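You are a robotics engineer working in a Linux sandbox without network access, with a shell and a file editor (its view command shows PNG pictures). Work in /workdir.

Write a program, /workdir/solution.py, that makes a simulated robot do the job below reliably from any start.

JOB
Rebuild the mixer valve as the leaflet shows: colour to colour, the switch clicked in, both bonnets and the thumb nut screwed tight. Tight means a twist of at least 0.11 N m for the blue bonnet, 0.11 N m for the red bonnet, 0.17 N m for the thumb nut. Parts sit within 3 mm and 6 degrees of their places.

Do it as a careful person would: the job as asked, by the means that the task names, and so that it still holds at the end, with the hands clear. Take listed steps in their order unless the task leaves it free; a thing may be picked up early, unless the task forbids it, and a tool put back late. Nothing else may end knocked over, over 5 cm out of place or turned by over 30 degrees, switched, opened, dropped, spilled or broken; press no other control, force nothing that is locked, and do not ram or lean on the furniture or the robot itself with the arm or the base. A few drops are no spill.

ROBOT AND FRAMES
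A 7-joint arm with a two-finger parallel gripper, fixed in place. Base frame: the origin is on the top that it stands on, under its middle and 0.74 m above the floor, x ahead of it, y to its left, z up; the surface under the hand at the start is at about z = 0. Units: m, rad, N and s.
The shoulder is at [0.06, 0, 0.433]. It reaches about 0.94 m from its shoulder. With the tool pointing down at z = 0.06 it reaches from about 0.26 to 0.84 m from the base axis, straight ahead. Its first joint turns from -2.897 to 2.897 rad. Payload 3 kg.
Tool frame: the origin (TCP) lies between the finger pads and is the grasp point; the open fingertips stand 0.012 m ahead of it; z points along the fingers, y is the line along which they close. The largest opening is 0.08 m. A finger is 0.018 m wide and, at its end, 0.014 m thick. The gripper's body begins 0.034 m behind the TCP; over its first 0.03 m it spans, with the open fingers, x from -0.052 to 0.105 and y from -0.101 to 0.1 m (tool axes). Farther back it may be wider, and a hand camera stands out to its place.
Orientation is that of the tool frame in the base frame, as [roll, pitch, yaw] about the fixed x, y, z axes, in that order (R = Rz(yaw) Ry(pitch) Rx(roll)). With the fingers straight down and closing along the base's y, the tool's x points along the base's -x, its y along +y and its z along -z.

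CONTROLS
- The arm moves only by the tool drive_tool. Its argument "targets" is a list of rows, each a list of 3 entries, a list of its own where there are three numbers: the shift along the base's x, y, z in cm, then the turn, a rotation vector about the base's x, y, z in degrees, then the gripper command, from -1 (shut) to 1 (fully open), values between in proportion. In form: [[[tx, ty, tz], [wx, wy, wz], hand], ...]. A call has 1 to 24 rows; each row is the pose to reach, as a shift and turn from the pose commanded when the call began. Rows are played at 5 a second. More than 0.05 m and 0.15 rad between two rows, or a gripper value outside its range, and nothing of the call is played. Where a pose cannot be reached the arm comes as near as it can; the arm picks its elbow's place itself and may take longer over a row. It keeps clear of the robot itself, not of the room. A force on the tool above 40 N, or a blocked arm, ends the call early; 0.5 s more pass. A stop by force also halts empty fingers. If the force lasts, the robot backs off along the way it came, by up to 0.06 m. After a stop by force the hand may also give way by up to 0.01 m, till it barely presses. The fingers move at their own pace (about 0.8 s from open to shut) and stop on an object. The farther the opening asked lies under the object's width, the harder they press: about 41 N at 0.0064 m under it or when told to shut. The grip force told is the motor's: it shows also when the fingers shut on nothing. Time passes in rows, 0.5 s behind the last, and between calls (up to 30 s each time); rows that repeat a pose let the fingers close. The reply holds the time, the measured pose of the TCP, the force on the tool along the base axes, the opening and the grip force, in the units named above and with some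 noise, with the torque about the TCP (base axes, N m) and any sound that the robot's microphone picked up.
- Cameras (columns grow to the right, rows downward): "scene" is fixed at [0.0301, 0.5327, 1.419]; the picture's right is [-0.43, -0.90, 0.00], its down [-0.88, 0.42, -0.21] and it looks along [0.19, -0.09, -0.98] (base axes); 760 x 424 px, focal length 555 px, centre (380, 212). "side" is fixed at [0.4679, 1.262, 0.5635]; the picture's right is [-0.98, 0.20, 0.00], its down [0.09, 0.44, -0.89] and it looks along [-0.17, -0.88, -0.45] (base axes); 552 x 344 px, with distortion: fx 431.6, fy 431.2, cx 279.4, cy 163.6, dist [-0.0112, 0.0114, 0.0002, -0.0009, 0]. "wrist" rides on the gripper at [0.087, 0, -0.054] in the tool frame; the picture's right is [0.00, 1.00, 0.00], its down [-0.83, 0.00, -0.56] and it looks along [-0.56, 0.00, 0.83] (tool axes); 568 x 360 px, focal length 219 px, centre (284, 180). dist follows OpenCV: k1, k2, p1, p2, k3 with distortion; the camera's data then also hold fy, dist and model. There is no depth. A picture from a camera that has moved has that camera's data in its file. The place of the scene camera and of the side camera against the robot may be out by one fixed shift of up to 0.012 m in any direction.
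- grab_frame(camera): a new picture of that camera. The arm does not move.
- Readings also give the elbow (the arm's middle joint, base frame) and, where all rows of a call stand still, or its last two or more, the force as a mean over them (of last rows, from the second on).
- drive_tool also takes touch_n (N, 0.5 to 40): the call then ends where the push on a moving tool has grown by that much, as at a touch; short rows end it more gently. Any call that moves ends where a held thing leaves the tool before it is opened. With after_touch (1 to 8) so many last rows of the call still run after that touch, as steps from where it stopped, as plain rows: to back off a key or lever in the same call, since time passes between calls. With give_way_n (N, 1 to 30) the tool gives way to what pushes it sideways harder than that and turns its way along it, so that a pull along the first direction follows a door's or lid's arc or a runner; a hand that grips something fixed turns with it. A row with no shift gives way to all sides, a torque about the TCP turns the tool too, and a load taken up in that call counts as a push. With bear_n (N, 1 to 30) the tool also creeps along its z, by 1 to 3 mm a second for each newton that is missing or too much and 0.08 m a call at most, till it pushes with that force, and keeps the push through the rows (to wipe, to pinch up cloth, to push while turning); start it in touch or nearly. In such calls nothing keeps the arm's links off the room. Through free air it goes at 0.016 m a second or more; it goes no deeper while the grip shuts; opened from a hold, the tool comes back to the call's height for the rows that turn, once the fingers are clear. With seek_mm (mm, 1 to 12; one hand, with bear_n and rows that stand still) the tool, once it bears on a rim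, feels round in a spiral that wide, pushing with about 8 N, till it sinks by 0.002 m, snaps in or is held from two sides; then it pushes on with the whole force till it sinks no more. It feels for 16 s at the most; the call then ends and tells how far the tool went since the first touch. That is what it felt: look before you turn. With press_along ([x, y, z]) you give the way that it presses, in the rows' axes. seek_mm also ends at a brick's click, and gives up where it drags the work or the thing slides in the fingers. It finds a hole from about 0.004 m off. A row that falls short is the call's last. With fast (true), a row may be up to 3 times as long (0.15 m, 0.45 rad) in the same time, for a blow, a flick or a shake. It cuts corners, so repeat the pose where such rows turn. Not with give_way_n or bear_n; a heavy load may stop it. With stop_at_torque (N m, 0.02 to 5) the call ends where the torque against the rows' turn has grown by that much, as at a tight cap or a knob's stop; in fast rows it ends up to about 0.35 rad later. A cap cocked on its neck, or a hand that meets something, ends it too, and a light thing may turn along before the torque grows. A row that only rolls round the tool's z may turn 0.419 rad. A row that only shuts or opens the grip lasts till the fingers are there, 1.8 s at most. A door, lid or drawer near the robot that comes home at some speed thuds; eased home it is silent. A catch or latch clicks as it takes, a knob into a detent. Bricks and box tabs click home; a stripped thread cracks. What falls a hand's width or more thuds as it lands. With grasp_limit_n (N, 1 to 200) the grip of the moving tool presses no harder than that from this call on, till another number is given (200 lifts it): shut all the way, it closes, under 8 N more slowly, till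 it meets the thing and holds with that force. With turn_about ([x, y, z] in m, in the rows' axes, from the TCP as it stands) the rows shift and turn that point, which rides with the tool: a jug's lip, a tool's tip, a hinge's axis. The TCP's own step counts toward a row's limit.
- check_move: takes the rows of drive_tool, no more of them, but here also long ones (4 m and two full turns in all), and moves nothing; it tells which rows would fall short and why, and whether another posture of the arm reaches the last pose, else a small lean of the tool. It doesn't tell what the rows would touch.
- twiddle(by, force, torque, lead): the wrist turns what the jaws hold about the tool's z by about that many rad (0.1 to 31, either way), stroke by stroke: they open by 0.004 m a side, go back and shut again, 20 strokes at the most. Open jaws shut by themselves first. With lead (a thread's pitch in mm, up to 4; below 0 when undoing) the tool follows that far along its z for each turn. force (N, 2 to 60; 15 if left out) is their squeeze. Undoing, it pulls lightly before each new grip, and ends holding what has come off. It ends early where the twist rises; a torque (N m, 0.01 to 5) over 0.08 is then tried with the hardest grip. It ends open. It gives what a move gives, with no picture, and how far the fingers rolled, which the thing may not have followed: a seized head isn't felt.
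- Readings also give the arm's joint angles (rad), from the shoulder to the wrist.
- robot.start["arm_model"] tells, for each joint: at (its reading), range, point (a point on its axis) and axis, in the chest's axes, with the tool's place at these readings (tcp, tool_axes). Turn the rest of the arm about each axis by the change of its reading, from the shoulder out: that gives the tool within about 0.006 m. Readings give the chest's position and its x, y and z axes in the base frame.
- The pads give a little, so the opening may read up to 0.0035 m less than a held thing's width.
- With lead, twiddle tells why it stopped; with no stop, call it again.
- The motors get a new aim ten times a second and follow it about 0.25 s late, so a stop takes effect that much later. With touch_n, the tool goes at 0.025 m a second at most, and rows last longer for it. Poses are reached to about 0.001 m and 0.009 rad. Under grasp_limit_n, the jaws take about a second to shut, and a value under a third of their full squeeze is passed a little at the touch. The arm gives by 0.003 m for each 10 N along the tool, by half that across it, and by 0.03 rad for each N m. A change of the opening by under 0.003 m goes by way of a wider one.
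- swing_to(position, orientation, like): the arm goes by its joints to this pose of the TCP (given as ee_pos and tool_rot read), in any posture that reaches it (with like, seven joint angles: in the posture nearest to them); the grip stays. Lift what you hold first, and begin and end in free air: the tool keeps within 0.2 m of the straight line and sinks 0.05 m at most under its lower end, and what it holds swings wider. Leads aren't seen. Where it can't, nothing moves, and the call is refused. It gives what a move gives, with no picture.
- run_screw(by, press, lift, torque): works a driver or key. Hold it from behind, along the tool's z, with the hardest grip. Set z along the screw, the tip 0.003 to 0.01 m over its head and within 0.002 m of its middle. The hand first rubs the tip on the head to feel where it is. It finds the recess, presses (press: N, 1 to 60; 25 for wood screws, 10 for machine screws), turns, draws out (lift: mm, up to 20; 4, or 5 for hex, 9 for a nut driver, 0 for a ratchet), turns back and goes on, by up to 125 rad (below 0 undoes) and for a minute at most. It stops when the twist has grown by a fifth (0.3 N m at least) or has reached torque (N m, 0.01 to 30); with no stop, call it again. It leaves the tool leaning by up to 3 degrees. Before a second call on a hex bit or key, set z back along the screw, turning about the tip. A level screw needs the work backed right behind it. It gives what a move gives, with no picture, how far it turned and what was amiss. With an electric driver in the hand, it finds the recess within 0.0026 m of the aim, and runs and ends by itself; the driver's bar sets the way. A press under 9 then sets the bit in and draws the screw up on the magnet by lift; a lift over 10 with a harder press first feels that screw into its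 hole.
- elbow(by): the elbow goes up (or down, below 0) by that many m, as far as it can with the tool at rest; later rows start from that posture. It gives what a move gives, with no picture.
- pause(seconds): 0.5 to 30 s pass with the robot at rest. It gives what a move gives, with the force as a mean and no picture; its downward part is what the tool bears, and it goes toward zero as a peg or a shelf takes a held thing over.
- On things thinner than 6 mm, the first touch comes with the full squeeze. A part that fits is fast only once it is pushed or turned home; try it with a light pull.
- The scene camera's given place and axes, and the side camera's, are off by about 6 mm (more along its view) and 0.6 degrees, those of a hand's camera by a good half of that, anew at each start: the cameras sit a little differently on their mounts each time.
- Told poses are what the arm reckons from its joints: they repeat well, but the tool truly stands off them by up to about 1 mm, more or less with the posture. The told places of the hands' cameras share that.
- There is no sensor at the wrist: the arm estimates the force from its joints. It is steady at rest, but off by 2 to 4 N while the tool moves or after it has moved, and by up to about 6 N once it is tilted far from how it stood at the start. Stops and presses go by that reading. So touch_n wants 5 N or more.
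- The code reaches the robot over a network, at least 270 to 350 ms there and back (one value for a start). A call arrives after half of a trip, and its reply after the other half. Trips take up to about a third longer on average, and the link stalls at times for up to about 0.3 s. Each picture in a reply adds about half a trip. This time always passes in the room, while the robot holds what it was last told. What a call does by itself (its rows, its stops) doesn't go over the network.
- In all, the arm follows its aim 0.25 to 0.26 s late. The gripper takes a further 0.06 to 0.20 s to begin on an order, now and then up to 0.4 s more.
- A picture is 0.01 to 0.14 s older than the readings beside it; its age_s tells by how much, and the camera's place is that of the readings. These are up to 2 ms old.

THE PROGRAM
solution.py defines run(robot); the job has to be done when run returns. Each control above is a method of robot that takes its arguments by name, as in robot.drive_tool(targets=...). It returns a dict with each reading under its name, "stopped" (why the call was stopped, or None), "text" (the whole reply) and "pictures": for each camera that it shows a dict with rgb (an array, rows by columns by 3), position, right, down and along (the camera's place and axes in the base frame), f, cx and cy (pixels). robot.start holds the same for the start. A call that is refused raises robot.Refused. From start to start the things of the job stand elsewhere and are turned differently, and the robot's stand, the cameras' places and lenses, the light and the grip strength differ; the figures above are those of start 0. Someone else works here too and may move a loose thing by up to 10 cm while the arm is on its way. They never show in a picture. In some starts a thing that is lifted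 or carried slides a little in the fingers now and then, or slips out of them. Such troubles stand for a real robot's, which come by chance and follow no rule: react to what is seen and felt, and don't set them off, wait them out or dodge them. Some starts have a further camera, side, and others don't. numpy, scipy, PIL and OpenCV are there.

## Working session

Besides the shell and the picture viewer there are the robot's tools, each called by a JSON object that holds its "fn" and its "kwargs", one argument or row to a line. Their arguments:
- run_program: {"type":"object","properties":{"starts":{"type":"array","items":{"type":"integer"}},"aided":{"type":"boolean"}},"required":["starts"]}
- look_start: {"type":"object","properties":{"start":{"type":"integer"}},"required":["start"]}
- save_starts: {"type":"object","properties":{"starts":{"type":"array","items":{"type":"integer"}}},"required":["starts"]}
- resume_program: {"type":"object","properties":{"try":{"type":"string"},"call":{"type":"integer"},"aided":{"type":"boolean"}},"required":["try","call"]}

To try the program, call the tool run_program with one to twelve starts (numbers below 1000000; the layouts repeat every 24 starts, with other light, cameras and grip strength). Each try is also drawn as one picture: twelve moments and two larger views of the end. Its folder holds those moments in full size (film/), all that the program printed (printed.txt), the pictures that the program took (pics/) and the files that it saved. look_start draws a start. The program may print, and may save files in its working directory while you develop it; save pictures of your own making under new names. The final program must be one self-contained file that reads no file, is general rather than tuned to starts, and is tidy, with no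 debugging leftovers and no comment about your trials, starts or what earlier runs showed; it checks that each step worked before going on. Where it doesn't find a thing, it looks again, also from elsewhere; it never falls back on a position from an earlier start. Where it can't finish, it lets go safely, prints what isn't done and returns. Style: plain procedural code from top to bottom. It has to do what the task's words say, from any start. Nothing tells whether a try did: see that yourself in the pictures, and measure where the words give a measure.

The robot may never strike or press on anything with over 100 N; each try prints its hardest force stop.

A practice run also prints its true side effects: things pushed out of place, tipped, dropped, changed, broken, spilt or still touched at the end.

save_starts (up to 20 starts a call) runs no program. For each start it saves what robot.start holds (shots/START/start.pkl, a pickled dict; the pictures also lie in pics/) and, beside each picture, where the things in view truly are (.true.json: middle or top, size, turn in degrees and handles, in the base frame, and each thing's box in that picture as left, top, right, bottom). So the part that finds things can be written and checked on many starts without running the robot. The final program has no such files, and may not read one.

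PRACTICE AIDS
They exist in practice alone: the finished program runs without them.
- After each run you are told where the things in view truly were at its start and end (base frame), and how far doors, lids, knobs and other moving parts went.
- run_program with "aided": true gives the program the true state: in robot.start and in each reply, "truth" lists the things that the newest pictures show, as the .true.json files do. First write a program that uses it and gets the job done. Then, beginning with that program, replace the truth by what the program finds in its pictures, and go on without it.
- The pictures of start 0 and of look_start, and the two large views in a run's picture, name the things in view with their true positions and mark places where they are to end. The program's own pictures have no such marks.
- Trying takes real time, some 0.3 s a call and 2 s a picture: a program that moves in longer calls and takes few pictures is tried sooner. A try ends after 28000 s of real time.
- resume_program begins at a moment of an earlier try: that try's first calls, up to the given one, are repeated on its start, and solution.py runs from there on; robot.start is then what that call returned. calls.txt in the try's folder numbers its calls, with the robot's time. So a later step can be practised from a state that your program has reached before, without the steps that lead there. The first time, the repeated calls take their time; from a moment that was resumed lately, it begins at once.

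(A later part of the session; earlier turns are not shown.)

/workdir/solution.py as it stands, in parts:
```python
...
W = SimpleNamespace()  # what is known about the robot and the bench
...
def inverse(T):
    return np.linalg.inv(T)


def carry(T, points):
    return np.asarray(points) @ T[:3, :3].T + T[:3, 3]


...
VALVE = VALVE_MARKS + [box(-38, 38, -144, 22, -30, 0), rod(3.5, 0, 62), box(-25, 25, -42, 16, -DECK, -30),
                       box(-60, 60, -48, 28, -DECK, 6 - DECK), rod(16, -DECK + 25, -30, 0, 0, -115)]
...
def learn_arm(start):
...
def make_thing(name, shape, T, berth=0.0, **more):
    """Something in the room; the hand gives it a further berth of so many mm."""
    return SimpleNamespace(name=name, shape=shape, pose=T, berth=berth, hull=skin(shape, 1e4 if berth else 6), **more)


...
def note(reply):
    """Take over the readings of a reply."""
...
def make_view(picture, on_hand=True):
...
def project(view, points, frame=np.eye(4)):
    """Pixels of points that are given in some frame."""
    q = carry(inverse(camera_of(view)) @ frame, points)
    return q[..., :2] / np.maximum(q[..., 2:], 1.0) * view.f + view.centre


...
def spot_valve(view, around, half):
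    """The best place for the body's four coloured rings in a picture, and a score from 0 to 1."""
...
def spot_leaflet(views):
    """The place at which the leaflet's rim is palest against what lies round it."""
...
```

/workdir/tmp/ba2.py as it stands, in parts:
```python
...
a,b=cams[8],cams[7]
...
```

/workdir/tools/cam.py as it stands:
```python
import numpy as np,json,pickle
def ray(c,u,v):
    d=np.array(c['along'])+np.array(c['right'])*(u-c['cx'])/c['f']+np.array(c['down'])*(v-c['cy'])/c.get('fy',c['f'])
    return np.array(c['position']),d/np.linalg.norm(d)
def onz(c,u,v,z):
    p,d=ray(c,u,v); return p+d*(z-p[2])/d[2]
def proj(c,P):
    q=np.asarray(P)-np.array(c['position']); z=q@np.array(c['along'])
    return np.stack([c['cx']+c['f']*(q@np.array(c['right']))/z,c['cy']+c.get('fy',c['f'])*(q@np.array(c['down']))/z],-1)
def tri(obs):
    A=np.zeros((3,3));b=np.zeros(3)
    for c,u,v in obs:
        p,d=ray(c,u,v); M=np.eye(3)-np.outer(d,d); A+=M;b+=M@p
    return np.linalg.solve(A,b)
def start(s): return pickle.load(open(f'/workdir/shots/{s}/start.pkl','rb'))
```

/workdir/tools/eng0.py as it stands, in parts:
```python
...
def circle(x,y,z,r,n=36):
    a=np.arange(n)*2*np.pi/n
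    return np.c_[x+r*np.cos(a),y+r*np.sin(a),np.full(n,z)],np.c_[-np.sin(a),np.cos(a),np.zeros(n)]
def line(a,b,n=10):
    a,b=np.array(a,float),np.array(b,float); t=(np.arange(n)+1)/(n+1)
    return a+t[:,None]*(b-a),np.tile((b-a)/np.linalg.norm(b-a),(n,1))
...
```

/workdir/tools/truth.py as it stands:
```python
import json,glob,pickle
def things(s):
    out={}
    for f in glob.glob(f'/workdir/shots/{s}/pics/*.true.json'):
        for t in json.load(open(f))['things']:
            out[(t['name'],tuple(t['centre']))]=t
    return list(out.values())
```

View /workdir/start0/pics/000_side.png

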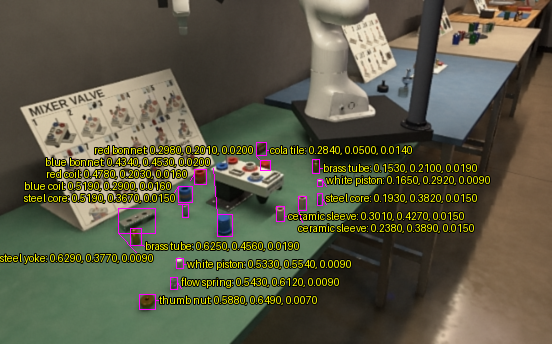

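View /workdir/start0/pics/000_wrist.png

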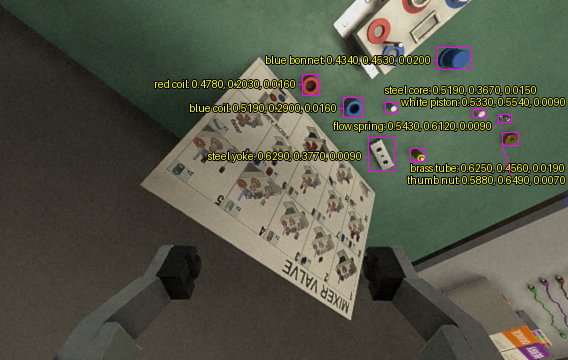

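View /workdir/start0/pics/000_scene.png

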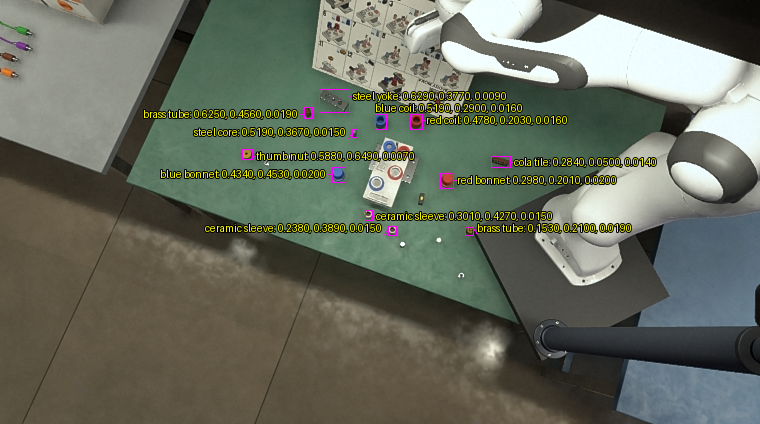

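```bash
cd /workdir; cat tmp/t1.py; cat tools/dev.py; ls runs/006_start0 runs/006_start0/pics; python3 -c "
import pickle
L=pickle.load(open('runs/006_start0/log.pkl','rb'))
for e in L: print(e['tag'], [round(x,3) for x in e['p']])
"; cat shots/0/pics/*wrist*.true.json | head -80
```

```text
import sys,time,pickle; sys.path[:0]=['/workdir','/workdir/tools']
from solution import *
from cam import start
np.set_printoptions(precision=2,suppress=True,linewidth=150)
W.mount_error=np.eye(4); out=[]
for s in range(24):
    d=start(s); learn_arm(d); note(d); t=time.time(); res=[]; V=[]
    for k,p in d['pictures'].items():
        v=make_view(p,k=='wrist'); V.append(v); T,sc=spot_valve(v,(400,0),750); res.append((sc,k,T))
    sc,k,T=max(res,key=lambda r:r[0]); W.valve=make_thing('valve',VALVE,T); t1=time.time()-t
    Lf,ls=spot_leaflet(V[:2])
    rel=inverse(T)@Lf
    print(s,' '.join('%s %.2f %s %.0f'%(k,sc,T[:2,3].round(),np.degrees(yaw_of(T))) for sc,k,T in res),'| r %.0f'%span(T[:3,3]),'leaf %.2f'%ls,rel[:2,3].round(),np.degrees(yaw_of(rel)).round(),'%.1f %.1f'%(t1,time.time()-t-t1),'%.1f'%V[1].grain)
    v=V[0]; im=v.rgb[...,::-1].astype(np.uint8).copy()
    for u in np.vstack([project(v,skin(LEAFLET,1e4),Lf),project(v,skin(VALVE[-5:-4],1e4),T)]): cv2.circle(im,tuple(int(a) for a in u),4,(255,0,255),-1)
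    out.append(cv2.resize(im,(456,254),interpolation=cv2.INTER_AREA))
cv2.imwrite('tmp/a.png',np.vstack([np.hstack(out[i*4:i*4+4]) for i in range(6)]))
L=pickle.load(open('runs/006_start0/log.pkl','rb')); learn_arm(start(0))
print(np.array([forward(l['q'][None])[0][0][:3,3]-l['p']*1000 for l in L]).std(0))
import numpy as np, time, os, pickle
from scipy.spatial.transform import Rotation as Rot
np.set_printoptions(precision=4,suppress=True,linewidth=150)
class S: pass
def init(robot):
    S.robot=robot; S.log=[]; S.grip=1; upd(robot.start)
def upd(r):
    S.r=r
    if 'ee_pos' in r:
        S.p=np.array(r['ee_pos']); S.R=Rot.from_euler('xyz',r['tool_rot']).as_matrix(); S.q=np.array(r['joint angles'])
    return r
def down(yaw):
    # yaw: direction of tool x (camera side) in the base frame
    c,s=np.cos(yaw),np.sin(yaw)
    return np.array([[c,s,0],[s,-c,0],[0,0,-1.]])
def go(p1,R1=None,grip=None,step=0.045,hold=0,**kw):
    if R1 is None: R1=S.R
    if grip is not None: S.grip=grip
    w=Rot.from_matrix(R1@S.R.T).as_rotvec(); d=np.array(p1)-S.p
    N=int(max(np.linalg.norm(d)/step,np.linalg.norm(w)/0.14))+1
    rows=[[list(d*100*(i+1)/N),list(np.degrees(w)*(i+1)/N),S.grip] for i in range(N)]
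    rows+=[rows[-1]]*hold
    r=upd(S.robot.drive_tool(targets=rows,**kw))
    if r['stopped']: print('STOP',r['stopped'])
    return r
def pic(tag='',cam='wrist'):
    c=S.robot.grab_frame(camera=cam)['pictures'][cam]
    S.log.append(dict(tag=tag,cam=c,p=S.p.copy(),R=S.R.copy(),q=S.q.copy(),w=S.r['grip_width']))
    return c
def save(): pickle.dump(S.log,open('log.pkl','wb'))
def kin_init(start):
    m=start['arm_model']; S.q0=np.array(m['at']); S.lim=np.array(m['range']); S.pt=np.array(m['point'])+start['chest position']
    S.ax=np.array(m['axis']); S.ax/=np.linalg.norm(S.ax,axis=1)[:,None]; S.t0=np.array(m['tcp'])+start['chest position']; S.R0=Rot.from_matrix(np.array(m['tool_axes']).T).as_matrix()
def fk(q):
    R=np.eye(3); t=np.zeros(3); pts=[];axs=[]
    for i in range(7):
        pts.append(R@S.pt[i]+t); axs.append(R@S.ax[i])
        Ri=Rot.from_rotvec(S.ax[i]*(q[i]-S.q0[i])).as_matrix()
        t=t+R@(S.pt[i]-Ri@S.pt[i]); R=R@Ri
    return R@S.t0+t,R@S.R0,np.array(pts),np.array(axs)
def ik(p,R,q=None):
    az=np.arctan2(p[1],p[0]-.06)
    if q is None:
        yaw=np.arctan2(R[1,0],R[0,0]); q7=(az+np.pi-yaw+0.8+np.pi)%(2*np.pi)-np.pi-0.8
        q=np.array([az,0.4,0,2.2,0,0.6,q7])
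    q=np.array(q,float)
    for it in range(200):
        t,Rq,pts,axs=fk(q); e=np.r_[p-t,0.2*Rot.from_matrix(R@Rq.T).as_rotvec()]
        J=np.vstack([np.cross(axs,t-pts).T,0.2*axs.T]); Ji=J.T@np.linalg.inv(J@J.T+1e-4*np.eye(6))
        g=-q*np.array([0,0,.3,0,.1,0,0])*(it<150)
        dq=Ji@e+g-np.linalg.pinv(J)@J@g; dq*=min(1,0.3/np.abs(dq).max()); q=np.clip(q+dq,S.lim[:,0]+.02,S.lim[:,1]-.02); q[3]=max(q[3],.5)
    return q,np.linalg.norm(e)
def tilted(yaw,tilt):
    # tilt>0: the hand leans toward the camera's side (+x)
    return down(yaw)@Rot.from_rotvec([0,-tilt,0]).as_matrix()
def swing(p,R,q=None):
    if q is None: q,e=ik(np.array(p),R); print('ik',q,round(e,4))
    try:
        t=time.time(); t0=S.r['time_s']; r=upd(S.robot.swing_to(position=list(p),orientation=list(Rot.from_matrix(R).as_euler('xyz')),like=list(q)))
        print('swung',S.q,S.p-p,r['stopped'],round(time.time()-t,1),round(r['time_s']-t0,1)); return r
    except S.robot.Refused as ex: print('refused',ex)
runs/006_start0:
calls.txt
film
film.png
log.pkl
pics
printed.txt
solution.py

runs/006_start0/pics:
000_scene.json
000_scene.png
000_side.json
000_side.png
000_wrist.json
000_wrist.png
003_wrist.json
003_wrist.png
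006_wrist.json
006_wrist.png
008_wrist.json
008_wrist.png
010_wrist.json
010_wrist.png
013_wrist.json
013_wrist.png
016_wrist.json
016_wrist.png
018_wrist.json
018_wrist.png
020_wrist.json
020_wrist.png
023_wrist.json
023_wrist.png
025_wrist.json
025_wrist.png
028_wrist.json
028_wrist.png
030_wrist.json
030_wrist.png
033_wrist.json
033_wrist.png
035_wrist.json
035_wrist.png
038_wrist.json
038_wrist.png
043_wrist.json
043_wrist.png
045_wrist.json
045_wrist.png
051_wrist.json
051_wrist.png
053_wrist.json
053_wrist.png
059_wrist.json
059_wrist.png
061_wrist.json
061_wrist.png
066_wrist.json
066_wrist.png
068_wrist.json
068_wrist.png
073_wrist.json
073_wrist.png
076_wrist.json
076_wrist.png
081_wrist.json
081_wrist.png
084_wrist.json
084_wrist.png
089_wrist.json
089_wrist.png
091_wrist.json
091_wrist.png
096_wrist.json
096_wrist.png
099_wrist.json
099_wrist.png
103_wrist.json
103_wrist.png
106_wrist.json
106_wrist.png
110_wrist.json
110_wrist.png
113_wrist.json
113_wrist.png
115_wrist.json
115_wrist.png
body [np.float64(0.375), np.float64(0.324), np.float64(0.3)]
body [np.float64(0.435), np.float64(0.385), np.float64(0.2)]
body [np.float64(0.305), np.float64(0.395), np.float64(0.2)]
body [np.float64(0.425), np.float64(0.264), np.float64(0.199)]
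body [np.float64(0.335), np.float64(0.285), np.float64(0.171)]
body [np.float64(0.375), np.float64(0.325), np.float64(0.165)]
body [np.float64(0.415), np.float64(0.295), np.float64(0.17)]
body [np.float64(0.325), np.float64(0.325), np.float64(0.169)]
body [np.float64(0.376), np.float64(0.325), np.float64(0.166)]
body [np.float64(0.375), np.float64(0.324), np.float64(0.164)]
body [np.float64(0.345), np.float64(0.375), np.float64(0.171)]
body [np.float64(0.415), np.float64(0.325), np.float64(0.169)]
body [np.float64(0.374), np.float64(0.325), np.float64(0.166)]
body [np.float64(0.426), np.float64(0.325), np.float64(0.169)]
body [np.float64(0.375), np.float64(0.326), np.float64(0.25)]
bonnet [np.float64(0.433), np.float64(0.453), np.float64(0.125)]
bonnet [np.float64(0.434), np.float64(0.453), np.float64(0.125)]
piston [np.float64(0.532), np.float64(0.555), np.float64(0.071)]
piston [np.float64(0.534), np.float64(0.554), np.float64(0.07)]
spring [np.float64(0.544), np.float64(0.612), np.float64(0.07)]
spring [np.float64(0.543), np.float64(0.612), np.float64(0.07)]
nut [np.float64(0.565), np.float64(0.63), np.float64(0.195)]
nut [np.float64(0.565), np.float64(0.629), np.float64(0.19)]
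tube [np.float64(0.625), np.float64(0.456), np.float64(0.07)]
tube [np.float64(0.625), np.float64(0.456), np.float64(0.07)]
yoke [np.float64(0.629), np.float64(0.376), np.float64(0.07)]
yoke [np.float64(0.629), np.float64(0.377), np.float64(0.07)]
sleeve [np.float64(0.238), np.float64(0.388), np.float64(0.07)]
sleeve [np.float64(0.233), np.float64(0.377), np.float64(0.069)]
core [np.float64(0.193), np.float64(0.382), np.float64(0.071)]
core [np.float64(0.193), np.float64(0.382), np.float64(0.07)]
switch [np.float64(0.287), np.float64(0.283), np.float64(0.14)]
switch [np.float64(0.287), np.float64(0.282), np.float64(0.14)]
tile [np.float64(0.284), np.float64(0.05), np.float64(0.1)]
tile [np.float64(0.284), np.float64(0.05), np.float64(0.1)]
tile [np.float64(0.284), np.float64(0.05), np.float64(0.1)]
{"time_s": 0.0, "things": [{"name": "ceramic sleeve", "centre": [0.301, 0.427, 0.015], "size": [0.019, 0.019, 0.03], "yaw": -117.0, "tilt": 0, "foot_top_z": [0.0, 0.03]}, {"name": "white piston", "centre": [0.533, 0.554, 0.009], "size": [0.012, 0.012, 0.018], "yaw": -100.0, "tilt": 0, "foot_top_z": [0.0, 0.018], "box": [473, 109, 485, 117]}, {"name": "flow spring", "centre": [0.543, 0.612, 0.009], "size": [0.012, 0.011, 0.018], "yaw": -104.0, "tilt": 0, "foot_top_z": [0.0, 0.018], "box": [498, 114, 511, 122]}, {"name": "steel core", "centre": [0.519, 0.367, 0.015], "size": [0.012, 0.012, 0.03], "yaw": -145.0, "tilt": 0, "foot_top_z": [0.0, 0.03], "box": [385, 102, 397, 112]}, {"name": "brass tube", "centre": [0.625, 0.456, 0.019], "size": [0.017, 0.017, 0.038], "yaw": -106.0, "tilt": 0, "foot_top_z": [0.0, 0.038], "box": [410, 148, 425, 161]}, {"name": "blue coil", "centre": [0.519, 0.29, 0.016], "size": [0.03, 0.03, 0.032], "yaw": -161.0, "tilt": 0, "foot_top_z": [0.0, 0.032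], "box": [343, 97, 362, 117]}, {"name": "ceramic sleeve", "centre": [0.238, 0.389, 0.015], "size": [0.019, 0.019, 0.03], "yaw": -104.0, "tilt": 0, "foot_top_z": [0.0, 0.03]}, {"name": "white piston", "centre": [0.165, 0.292, 0.009], "size": [0.012, 0.012, 0.018], "yaw": -166.0, "tilt": 0, "foot_top_z": [0.0, 0.018]}, {"name": "steel core", "centre": [0.193, 0.382, 0.015], "size": [0.012, 0.012, 0.03], "yaw": -135.0, "tilt": 0, "foot_top_z": [0.0, 0.03]}, {"name": "brass tube", "centre": [0.153, 0.21, 0.019], "size": [0.017, 0.017, 0.038], "yaw": -132.0, "tilt": 0, "foot_top_z": [0.0, 0.038]}, {"name": "red coil", "centre": [0.478, 0.203, 0.016], "size": [0.03, 0.03, 0.032], "yaw": -158.0, "tilt": 0, "foot_top_z": [0.0, 0.032], "box": [302, 74, 319, 95]}, {"name": "steel yoke", "centre": [0.629, 0.377, 0.009], "size": [0.078, 0.026, 0.017], "yaw": -145.0, "tilt": 0, "foot_top_z": [0.0, 0.017], "box": [368, 137, 394, 171]}, {"name": "cola tile", "centre": [0.284, 0.05, 0.014], "size": [0.044, 0.01, 0.028], "yaw": -133.0, "tilt": 0, "foot_top_z": [0.0, 0.028]}, {"name": "blue bonnet", "centre": [0.434, 0.453, 0.02], "size": [0.033, 0.033, 0.04], "yaw": -151.0, "tilt": 0, "foot_top_z": [0.0, 0.04], "box": [437, 47, 470, 69]}, {"name": "red bonnet", "centre": [0.298, 0.201, 0.02], "size": [0.033, 0.033, 0.04], "yaw": -102.0, "tilt": 0, "foot_top_z": [0.0, 0.04]}, {"name": "thumb nut", "centre": [0.588, 0.649, 0.007], "size": [0.025, 0.025, 0.014], "yaw": -164.0, "tilt": 0, "foot_top_z": [0.0, 0.014], "box": [502, 132, 518, 145]}]}
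```

```bash
cd /workdir; python3 -c "
import pickle,cv2,numpy as np
L=pickle.load(open('runs/006_start0/log.pkl','rb'))
ims=[]
for i in [15,17,19,21,23,25,27,29,31,33,35,5]:
    e=L[i]; im=np.array(e['cam']['rgb'])[...,::-1]
    c=im[100:280,164:404]; c=cv2.resize(c,None,fx=2,fy=2,interpolation=cv2.INTER_CUBIC); cv2.putText(c,e['tag'],(5,20),0,.7,(0,255,255),2); ims.append(c)
cv2.imwrite('tmp/a.png',np.vstack([np.hstack(ims[i*4:i*4+4]) for i in range(3)]))
"; sed -n 1,80p tmp/ba2.py
```

```text
import sys,pickle; sys.path.insert(0,'/workdir/tools')
from eng0 import *
from cam import tri
np.set_printoptions(precision=3,suppress=True,linewidth=150)
L=pickle.load(open('runs/005_start0/log.pkl','rb'))[:9]+pickle.load(open('runs/006_start0/log.pkl','rb'))[:15]
cams=[l['cam'] for l in L]
a,b=cams[8],cams[7]
A=lambda x,y:(a,170+x/6,100+y/6); B=lambda x,y:(b,130+x/6,40+(y-840)/6)
rr=tri([A(333,298),B(1160,1772)]); br=tri([A(372,550),B(1308,1545)]); 
print(rr,br,tri([A(797,305),B(790,1605)]),tri([A(1072,528),B(537,1260)]),tri([A(262,680),B(1313,1912)]),tri([A(160,148),B(1232,1862)]))
G=dict(w=38,yr=22,yf=-143.6,rx=19,rz=8,ro=15,ri=7,n1x=17,n1y=-57.6,n2x=-17,n2y=-99.7,dr=20,dz=0.3,no=13,ni=10.5,nz=10,sx=-22,sy=-47.5,sw=9.5,sl=17.5,sz=8,ty=-132.5,tw=25.5,tl=8.5,tz=10,wall=2.5,H=22)
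def model(g):
    E={}
    E['top']=rect(-g['w'],g['w'],g['yf'],g['yr'],0,20)
    for s in (1,-1):
        E['ro%d'%s]=circle(s*g['rx'],0,g['rz'],g['ro']); E['rb%d'%s]=circle(s*g['rx'],0,0.05,g['ro']+.01); E['ri%d'%s]=circle(s*g['rx'],0,g['rz'],g['ri'],24);E['rib%d'%s]=circle(s*g['rx'],0,0.05,g['ri']-.01,24)
    for k in '12':
        x,y=g['n'+k+'x'],g['n'+k+'y']
        E['d'+k]=circle(x,y,g['dz'],g['dr'],48); E['no'+k]=circle(x,y,g['nz'],g['no']); E['ni'+k]=circle(x,y,g['nz'],g['ni']);E['nib'+k]=circle(x,y,0.05,g['ni']-.01)
    w=g['wall']
    E['so']=rect(g['sx']-g['sw'],g['sx']+g['sw'],g['sy']-g['sl'],g['sy']+g['sl'],g['sz']);E['si']=rect(g['sx']-g['sw']+w,g['sx']+g['sw']-w,g['sy']-g['sl']+w,g['sy']+g['sl']-w,g['sz'])
    E['to']=rect(-g['tw'],g['tw'],g['ty']-g['tl'],g['ty']+g['tl'],g['tz']);E['ti']=rect(-g['tw']+w,g['tw']-w,g['ty']-g['tl']+w,g['ty']+g['tl']-w,g['tz'])
    E['sob']=rect(g['sx']-g['sw']-.01,g['sx']+g['sw']+.01,g['sy']-g['sl']-.01,g['sy']+g['sl']+.01,.05);E['tob']=rect(-g['tw']-.01,g['tw']+.01,g['ty']-g['tl']-.01,g['ty']+g['tl']+.01,.05)
    E['bot']=rect(-g['w']-.01,g['w']+.01,g['yf']-.01,g['yr']+.01,-g['H'],20)
    return E
def frame(x,y,w,l,z,t): return [('b',x-w,x+w,y-l,y-l+t,0,z),('b',x-w,x+w,y+l-t,y+l,0,z),('b',x-w,x-w+t,y-l,y+l,0,z),('b',x+w-t,x+w,y-l,y+l,0,z)]
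def solids(g):
    return [('b',-g['w'],g['w'],g['yf'],g['yr'],-g['H'],0),('c',0,0,0,66,4,0)]+[('c',s*g['rx'],0,0,g['rz'],g['ro'],g['ri']) for s in (1,-1)]+[('c',g['n'+k+'x'],g['n'+k+'y'],0,g['nz'],g['no'],g['ni']) for k in '12']+frame(g['sx'],g['sy'],g['sw'],g['sl'],g['sz'],g['wall'])+frame(0,g['ty'],g['tw'],g['tl'],g['tz'],g['wall'])
o=(rr+br)*500; d=rr-br
keys=list(G)
G.update(w=38,yr=22,yf=-144,rx=19.5,rz=8,ro=15,ri=6.8,n1x=17,n1y=-58,n2x=-17,n2y=-100,dr=19.3,nz=12,ni=10.2,no=13,sx=-22,sy=-48,sw=9.5,sl=17.3,sz=8,ty=-133,tw=25.3,tl=8.5,tz=10,H=26);x=np.r_[409.2,297.63,91.7,-235.72,1.33,.54,-4.7,.63,-.33,-.43,np.zeros(4),np.zeros(6*len(cams)),[G[k] for k in keys]]
def unpack(x): return dict(zip(keys,x[-len(keys):]))
Ms=[camM(c) for c in cams]
def camob(x,i):
    c=cams[i]; e=x[4:10]+x[14+6*i:20+6*i]; Rb=Rot.from_rotvec([0,0,x[3]/100]).as_matrix()
    M=Rot.from_rotvec(e[3:]/100).as_matrix().T@Ms[i]; C=c['position']*1000+Ms[i].T@e[:3]
    return M@Rb,Rb.T@(C-x[:3])
def pr(x,i,P):
    M,C=camob(x,i); q=(P-C)@M.T; c=cams[i]; m=q[:,:2]/q[:,2:]
    m=m*(1+x[13]*.01*(m**2).sum(1,keepdims=True))
    return m*(c['f']+x[12])+[c['cx']-.5+x[10],c['cy']-.5+x[11]]
imgs=[cv2.GaussianBlur(c['rgb'].astype(np.float32),(0,0),0.5) for c in cams]
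for it,R in enumerate([2,2,2,1.5,1.2,1,1,1,1]):
    g=unpack(x); E=model(g); P=np.vstack([e[0] for e in E.values()]); T=np.vstack([e[1] for e in E.values()]); nm=np.concatenate([[k]*len(e[0]) for k,e in E.items()])
    obs=[]
    for i in range(len(cams)):
        uv=pr(x,i,P); t=pr(x,i,P+T*.1)-uv; t/=np.linalg.norm(t,axis=1)[:,None]; n=np.c_[-t[:,1],t[:,0]]
        ok=~hidden(P,camob(x,i)[1],solids(g))&(uv>3).all(1)&(uv[:,0]<565)&(uv[:,1]<242)
        if it<0: ok&=np.array([k[0]=='d' or k=='top' or k[:2]=='ro' for k in nm])
        s,gm=find_edges(imgs[i],uv,n,R); ok&=gm>10
        obs.append((ok,(uv+n*s[:,None])[ok],n[ok],np.minimum(gm[ok]/30,1)))
    x0=x.copy()
    def res(x,raw=False):
        E=model(unpack(x)); P=np.vstack([e[0] for e in E.values()])
        r=[((pr(x,i,P[ok])-m)*n).sum(1)*(1 if raw else w) for i,(ok,m,n,w) in enumerate(obs)]
        if raw: return r
        r=np.concatenate(r); pass
        return np.r_[r,(x[2]-92)*5,x[4:10]*.05,x[10:14]*(100 if it<7 else .05),x[14:14+6*len(cams)]*2,(x-x0)[-len(keys):]*(10 if it<1 else .3)]
    for _ in range(3):
        r0=res(x); J=np.array([(res(x+np.eye(len(x))[k]*1e-3)-r0)/1e-3 for k in range(len(x))]).T
        W=np.ones(len(r0)); m=sum(len(o[1]) for o in obs); W[:m]=1/(1+(r0[:m]/(0.25*R))**2)
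        x=x-np.linalg.solve(J.T@(J*W[:,None]),J.T@(W*r0))
    if it==6: print({k:round(float(v),2) for k,v in unpack(x).items()}); print(x[14:14+6*len(cams)].reshape(-1,6).std(0))
    print(it,x[:14],np.std(np.concatenate(res(x,True))))
print({k:round(float(v),2) for k,v in unpack(x).items()}); print(x[14:14+6*len(cams)].reshape(-1,6).std(0))
out=[]
for i in (17,21):
    im=cv2.resize(cams[i]['rgb'][...,::-1],None,fx=6,fy=6,interpolation=cv2.INTER_CUBIC)
    ok=obs[i][0]
    for u in pr(x,i,P[ok]): cv2.circle(im,tuple(int(v) for v in (u+.5)*6),2,(0,255,255),-1)
    out.append(im)
cv2.imwrite('tmp/a.png',np.vstack([out[0][750:1400,1000:2700],out[1][650:1350,700:2400]]))
```

View /workdir/tmp/a.png

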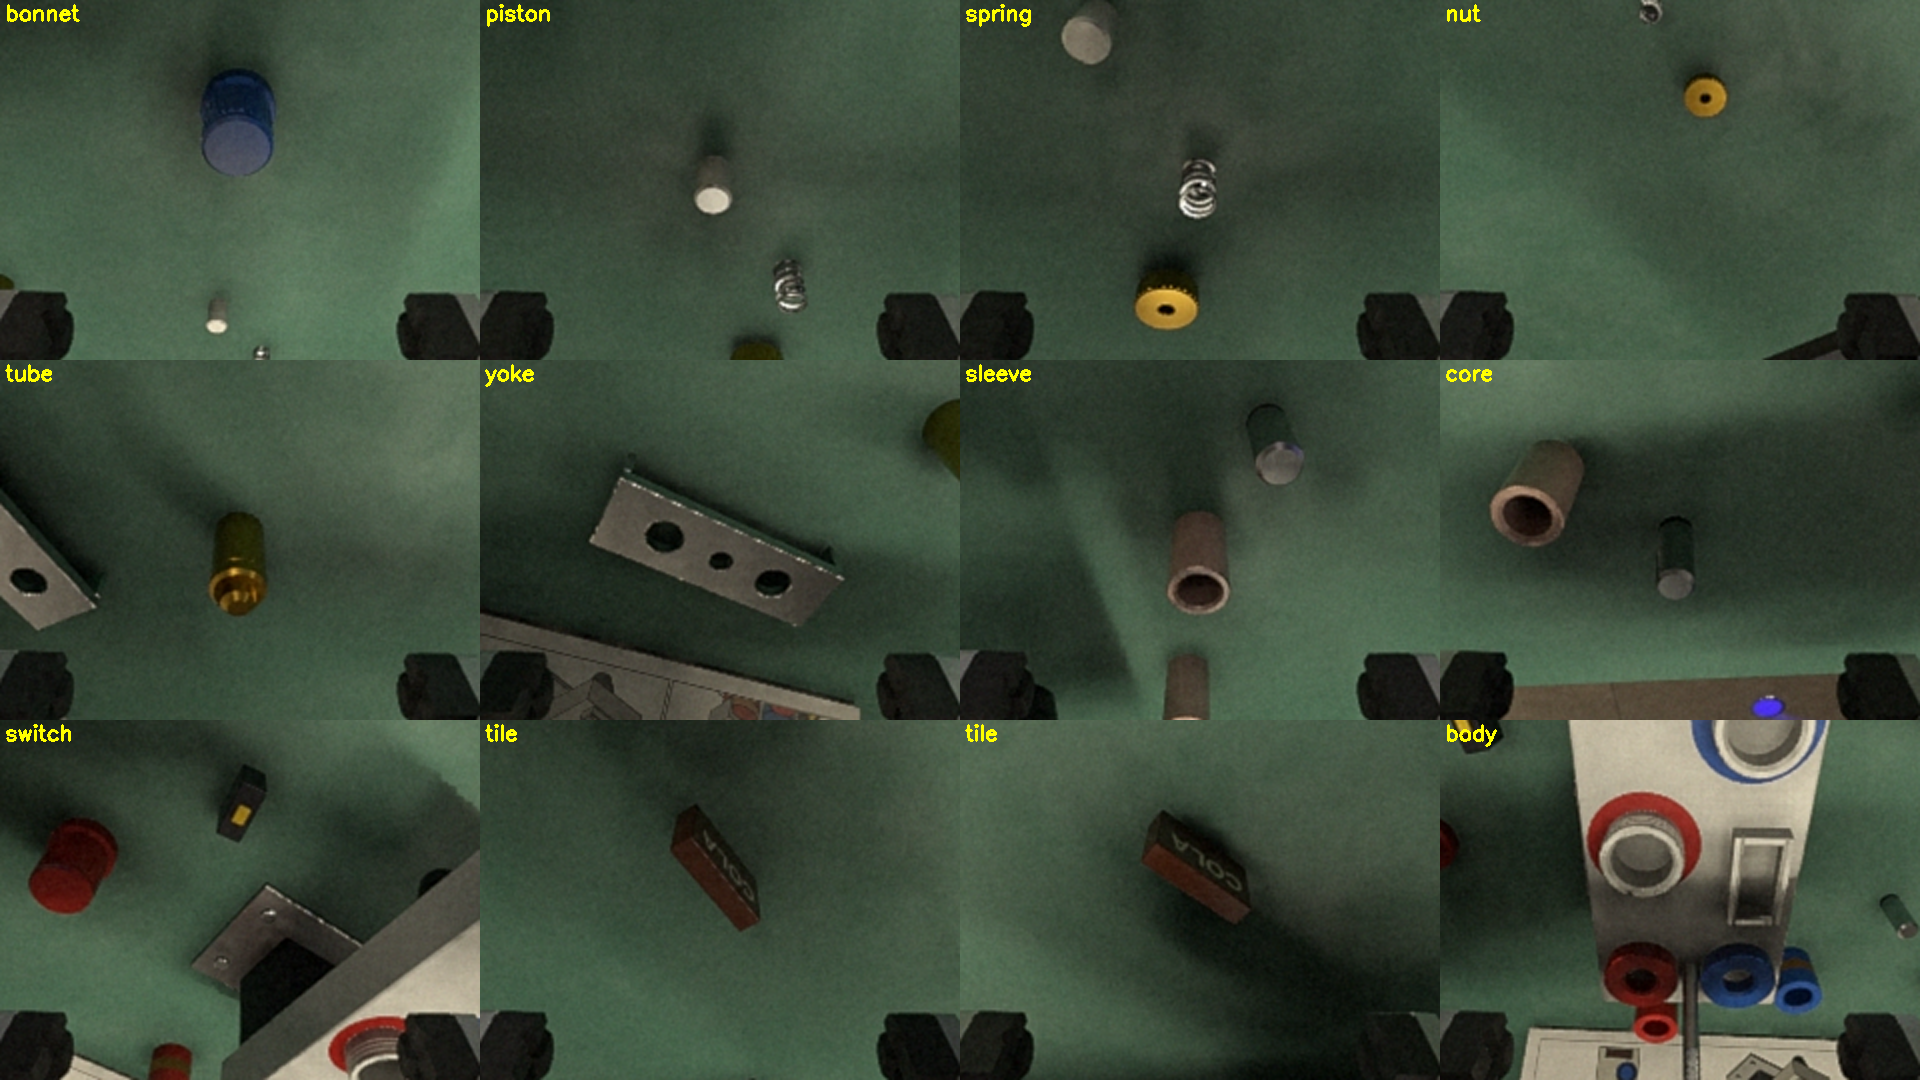

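```bash
cd /workdir; cat > tmp/t2.py <<'E'
import sys,time,pickle; sys.path[:0]=['/workdir','/workdir/tools']
from solution import *
from cam import start
from truth import things
np.set_printoptions(precision=2,suppress=True,linewidth=150)
W.mount_error=np.eye(4)
im=np.full((1000,1200,3),255,np.uint8); px=lambda p:(int(600+p[0]),int(400-p[1]))
out={}
for s in range(24):
    d=start(s); learn_arm(d); note(d); res=[]; V=[]
    for k,p in d['pictures'].items():
        v=make_view(p,k=='wrist'); V.append(v); T,sc=spot_valve(v,(400,0),750); res.append((sc,k,T))
    sc,k,T=max(res,key=lambda r:r[0]); W.valve=make_thing('valve',VALVE,T)
    Lf,ls=spot_leaflet(V[:2]); out[s]=(T,Lf)
    B=inverse(T)
    for t in things(s): cv2.circle(im,px(carry(B,np.array(t['centre'])*1000)),3,(0,0,255),-1)
    c=carry(B@Lf,np.array([[-215,0,0],[215,0,0],[215,0,300],[-215,0,300]])); cv2.polylines(im,[np.array([px(p) for p in c])],True,(255,160,0))
    cv2.putText(im,str(s),px(carry(B,W.shoulder)),0,.5,(0,120,0))
    cv2.putText(im,str(s),px(carry(B,W.tool[:3,3])),0,.4,(200,0,200))
cv2.rectangle(im,px((-38,22)),px((38,-144)),(0,0,0))
for g in range(-600,600,100): cv2.line(im,px((g,-600)),px((g,400)),(220,220,220)); cv2.line(im,px((-600,g)),px((600,g)),(220,220,220))
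cv2.imwrite('tmp/a.png',im); pickle.dump(out,open('tmp/layouts.pkl','wb'))
E
python3 tmp/t2.py
```

```text
(no output)
```

View /workdir/tmp/a.png

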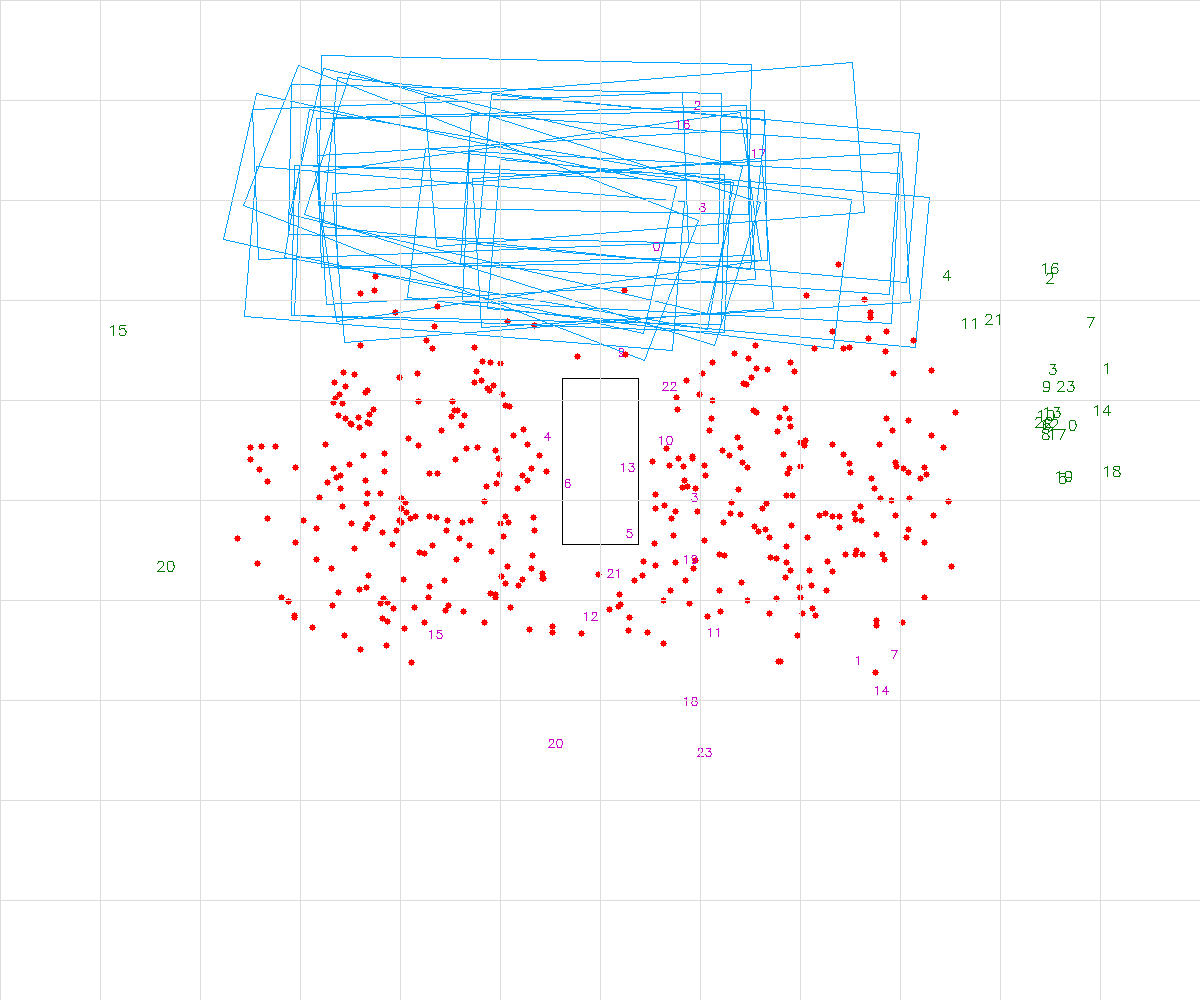

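```bash
cd /workdir; cat > tmp/t3.py <<'E'
import sys,time,pickle; sys.path[:0]=['/workdir','/workdir/tools']
from solution import *
from cam import start
np.set_printoptions(precision=3,suppress=True,linewidth=150)
W.mount_error=np.eye(4); out=[]
for s in range(24):
    d=start(s); learn_arm(d); note(d)
    print(s,d['chest position'],W.shoulder,np.round(d['chest axes'][0],3), d['ee_pos'], list(d['pictures']))
    v=make_view(d['pictures']['scene'],False); im=v.rgb[...,::-1].astype(np.uint8).copy()
    c=project(v,np.array([[-187,-122,100],[157,-122,100],[157,222,100],[-187,222,100.]])); cv2.polylines(im,[c.astype(np.int32)],True,(255,0,255))
    cv2.circle(im,tuple(project(v,np.array([-140,172,100.])).astype(int)),5,(0,255,255))
    cv2.putText(im,str(s),(5,25),0,.9,(0,255,255),2)
    out.append(cv2.resize(im,(494,276),interpolation=cv2.INTER_AREA))
cv2.imwrite('tmp/a.png',np.vstack([np.hstack(out[i*4:i*4+4]) for i in range(6)]))
E
python3 tmp/t3.py
```

```text
0 [0.0001, -0.0, 0.433] [ 60.1   0.  433. ] [ 1. -0.  0.] [0.4853, 0.1547, 0.4057] ['scene', 'wrist', 'side']
1 [-0.0, 0.0002, 0.433] [ 60.    0.2 433. ] [1. 0. 0.] [0.4394, 0.0419, 0.3479] ['scene', 'wrist', 'side']
2 [0.0001, -0.0, 0.4332] [ 60.1   0.  433.2] [1. 0. 0.] [0.416, -0.1646, 0.3546] ['scene', 'wrist', 'side']
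3 [-0.0, 0.0001, 0.433] [ 60.    0.1 433. ] [1. 0. 0.] [0.4169, 0.1276, 0.3758] ['scene', 'wrist', 'side']
4 [0.0001, 0.0, 0.4329] [ 60.1   0.  432.9] [1. 0. 0.] [0.4579, 0.1604, 0.3834] ['scene', 'wrist', 'side']
5 [-0.0001, -0.0002, 0.433] [ 59.9  -0.2 433. ] [1. 0. 0.] [0.4108, -0.2581, 0.3681] ['scene', 'wrist', 'side']
6 [-0.0, 0.0, 0.4328] [ 60.    0.  432.8] [1. 0. 0.] [0.5383, 0.0574, 0.3081] ['scene', 'wrist', 'side']
7 [0.0001, 0.0, 0.4329] [ 60.1   0.  432.9] [1. 0. 0.] [0.2547, 0.3309, 0.3678] ['scene', 'wrist', 'side']
8 [0.0, -0.0, 0.4331] [ 60.    0.  433.1] [1. 0. 0.] [0.4079, -0.2183, 0.3051] ['scene', 'wrist', 'side']
9 [0.0001, -0.0, 0.433] [ 60.1   0.  433. ] [1. 0. 0.] [0.4839, -0.0351, 0.3393] ['scene', 'wrist', 'side']
10 [0.0001, 0.0001, 0.433] [ 60.1   0.1 433. ] [1. 0. 0.] [0.4376, 0.0245, 0.3332] ['scene', 'wrist', 'side']
11 [-0.0001, -0.0001, 0.4331] [ 59.9  -0.1 433.1] [1. 0. 0.] [0.4555, 0.0491, 0.4068] ['scene', 'wrist', 'side']
12 [-0.0001, -0.0002, 0.4333] [ 59.9  -0.2 433.3] [1. 0. 0.] [0.5174, 0.1909, 0.365] ['scene', 'wrist', 'side']
13 [0.0, -0.0001, 0.433] [ 60.   -0.1 433. ] [1. 0. 0.] [0.4816, 0.0531, 0.3309] ['scene', 'wrist', 'side']
14 [0.0001, -0.0001, 0.4329] [ 60.1  -0.1 432.9] [1. 0. 0.] [0.2779, 0.2783, 0.3854] ['scene', 'wrist', 'side']
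15 [0.0001, 0.0, 0.433] [ 60.1   0.  433. ] [ 1. -0.  0.] [0.3721, -0.3114, 0.3231] ['scene', 'wrist', 'side']
16 [-0.0, -0.0, 0.4328] [ 60.    0.  432.8] [1. 0. 0.] [0.4252, -0.1451, 0.3889] ['scene', 'wrist', 'side']
17 [-0.0, -0.0, 0.433] [ 60.   0. 433.] [1. 0. 0.] [0.363, -0.2743, 0.3038] ['scene', 'wrist', 'side']
18 [0.0001, -0.0, 0.4331] [ 60.1   0.  433.1] [ 1. -0.  0.] [0.2059, 0.4547, 0.4047] ['scene', 'wrist', 'side']
19 [-0.0001, -0.0001, 0.433] [ 59.9  -0.1 433. ] [1. 0. 0.] [0.3849, -0.196, 0.3221] ['scene', 'wrist', 'side']
20 [-0.0001, 0.0001, 0.4331] [ 59.9   0.1 433.1] [ 1. -0.  0.] [0.4524, -0.1755, 0.3432] ['scene', 'wrist', 'side']
21 [0.0, -0.0001, 0.4331] [ 60.   -0.1 433.1] [ 1. -0.  0.] [0.3133, -0.377, 0.393] ['scene', 'wrist', 'side']
22 [-0.0, 0.0, 0.4328] [ 60.    0.  432.8] [1. 0. 0.] [0.4316, -0.0377, 0.3809] ['scene', 'wrist', 'side']
23 [-0.0, -0.0001, 0.4331] [ 60.   -0.1 433.1] [1. 0. 0.] [0.0426, 0.5119, 0.3248] ['scene', 'wrist', 'side']
```

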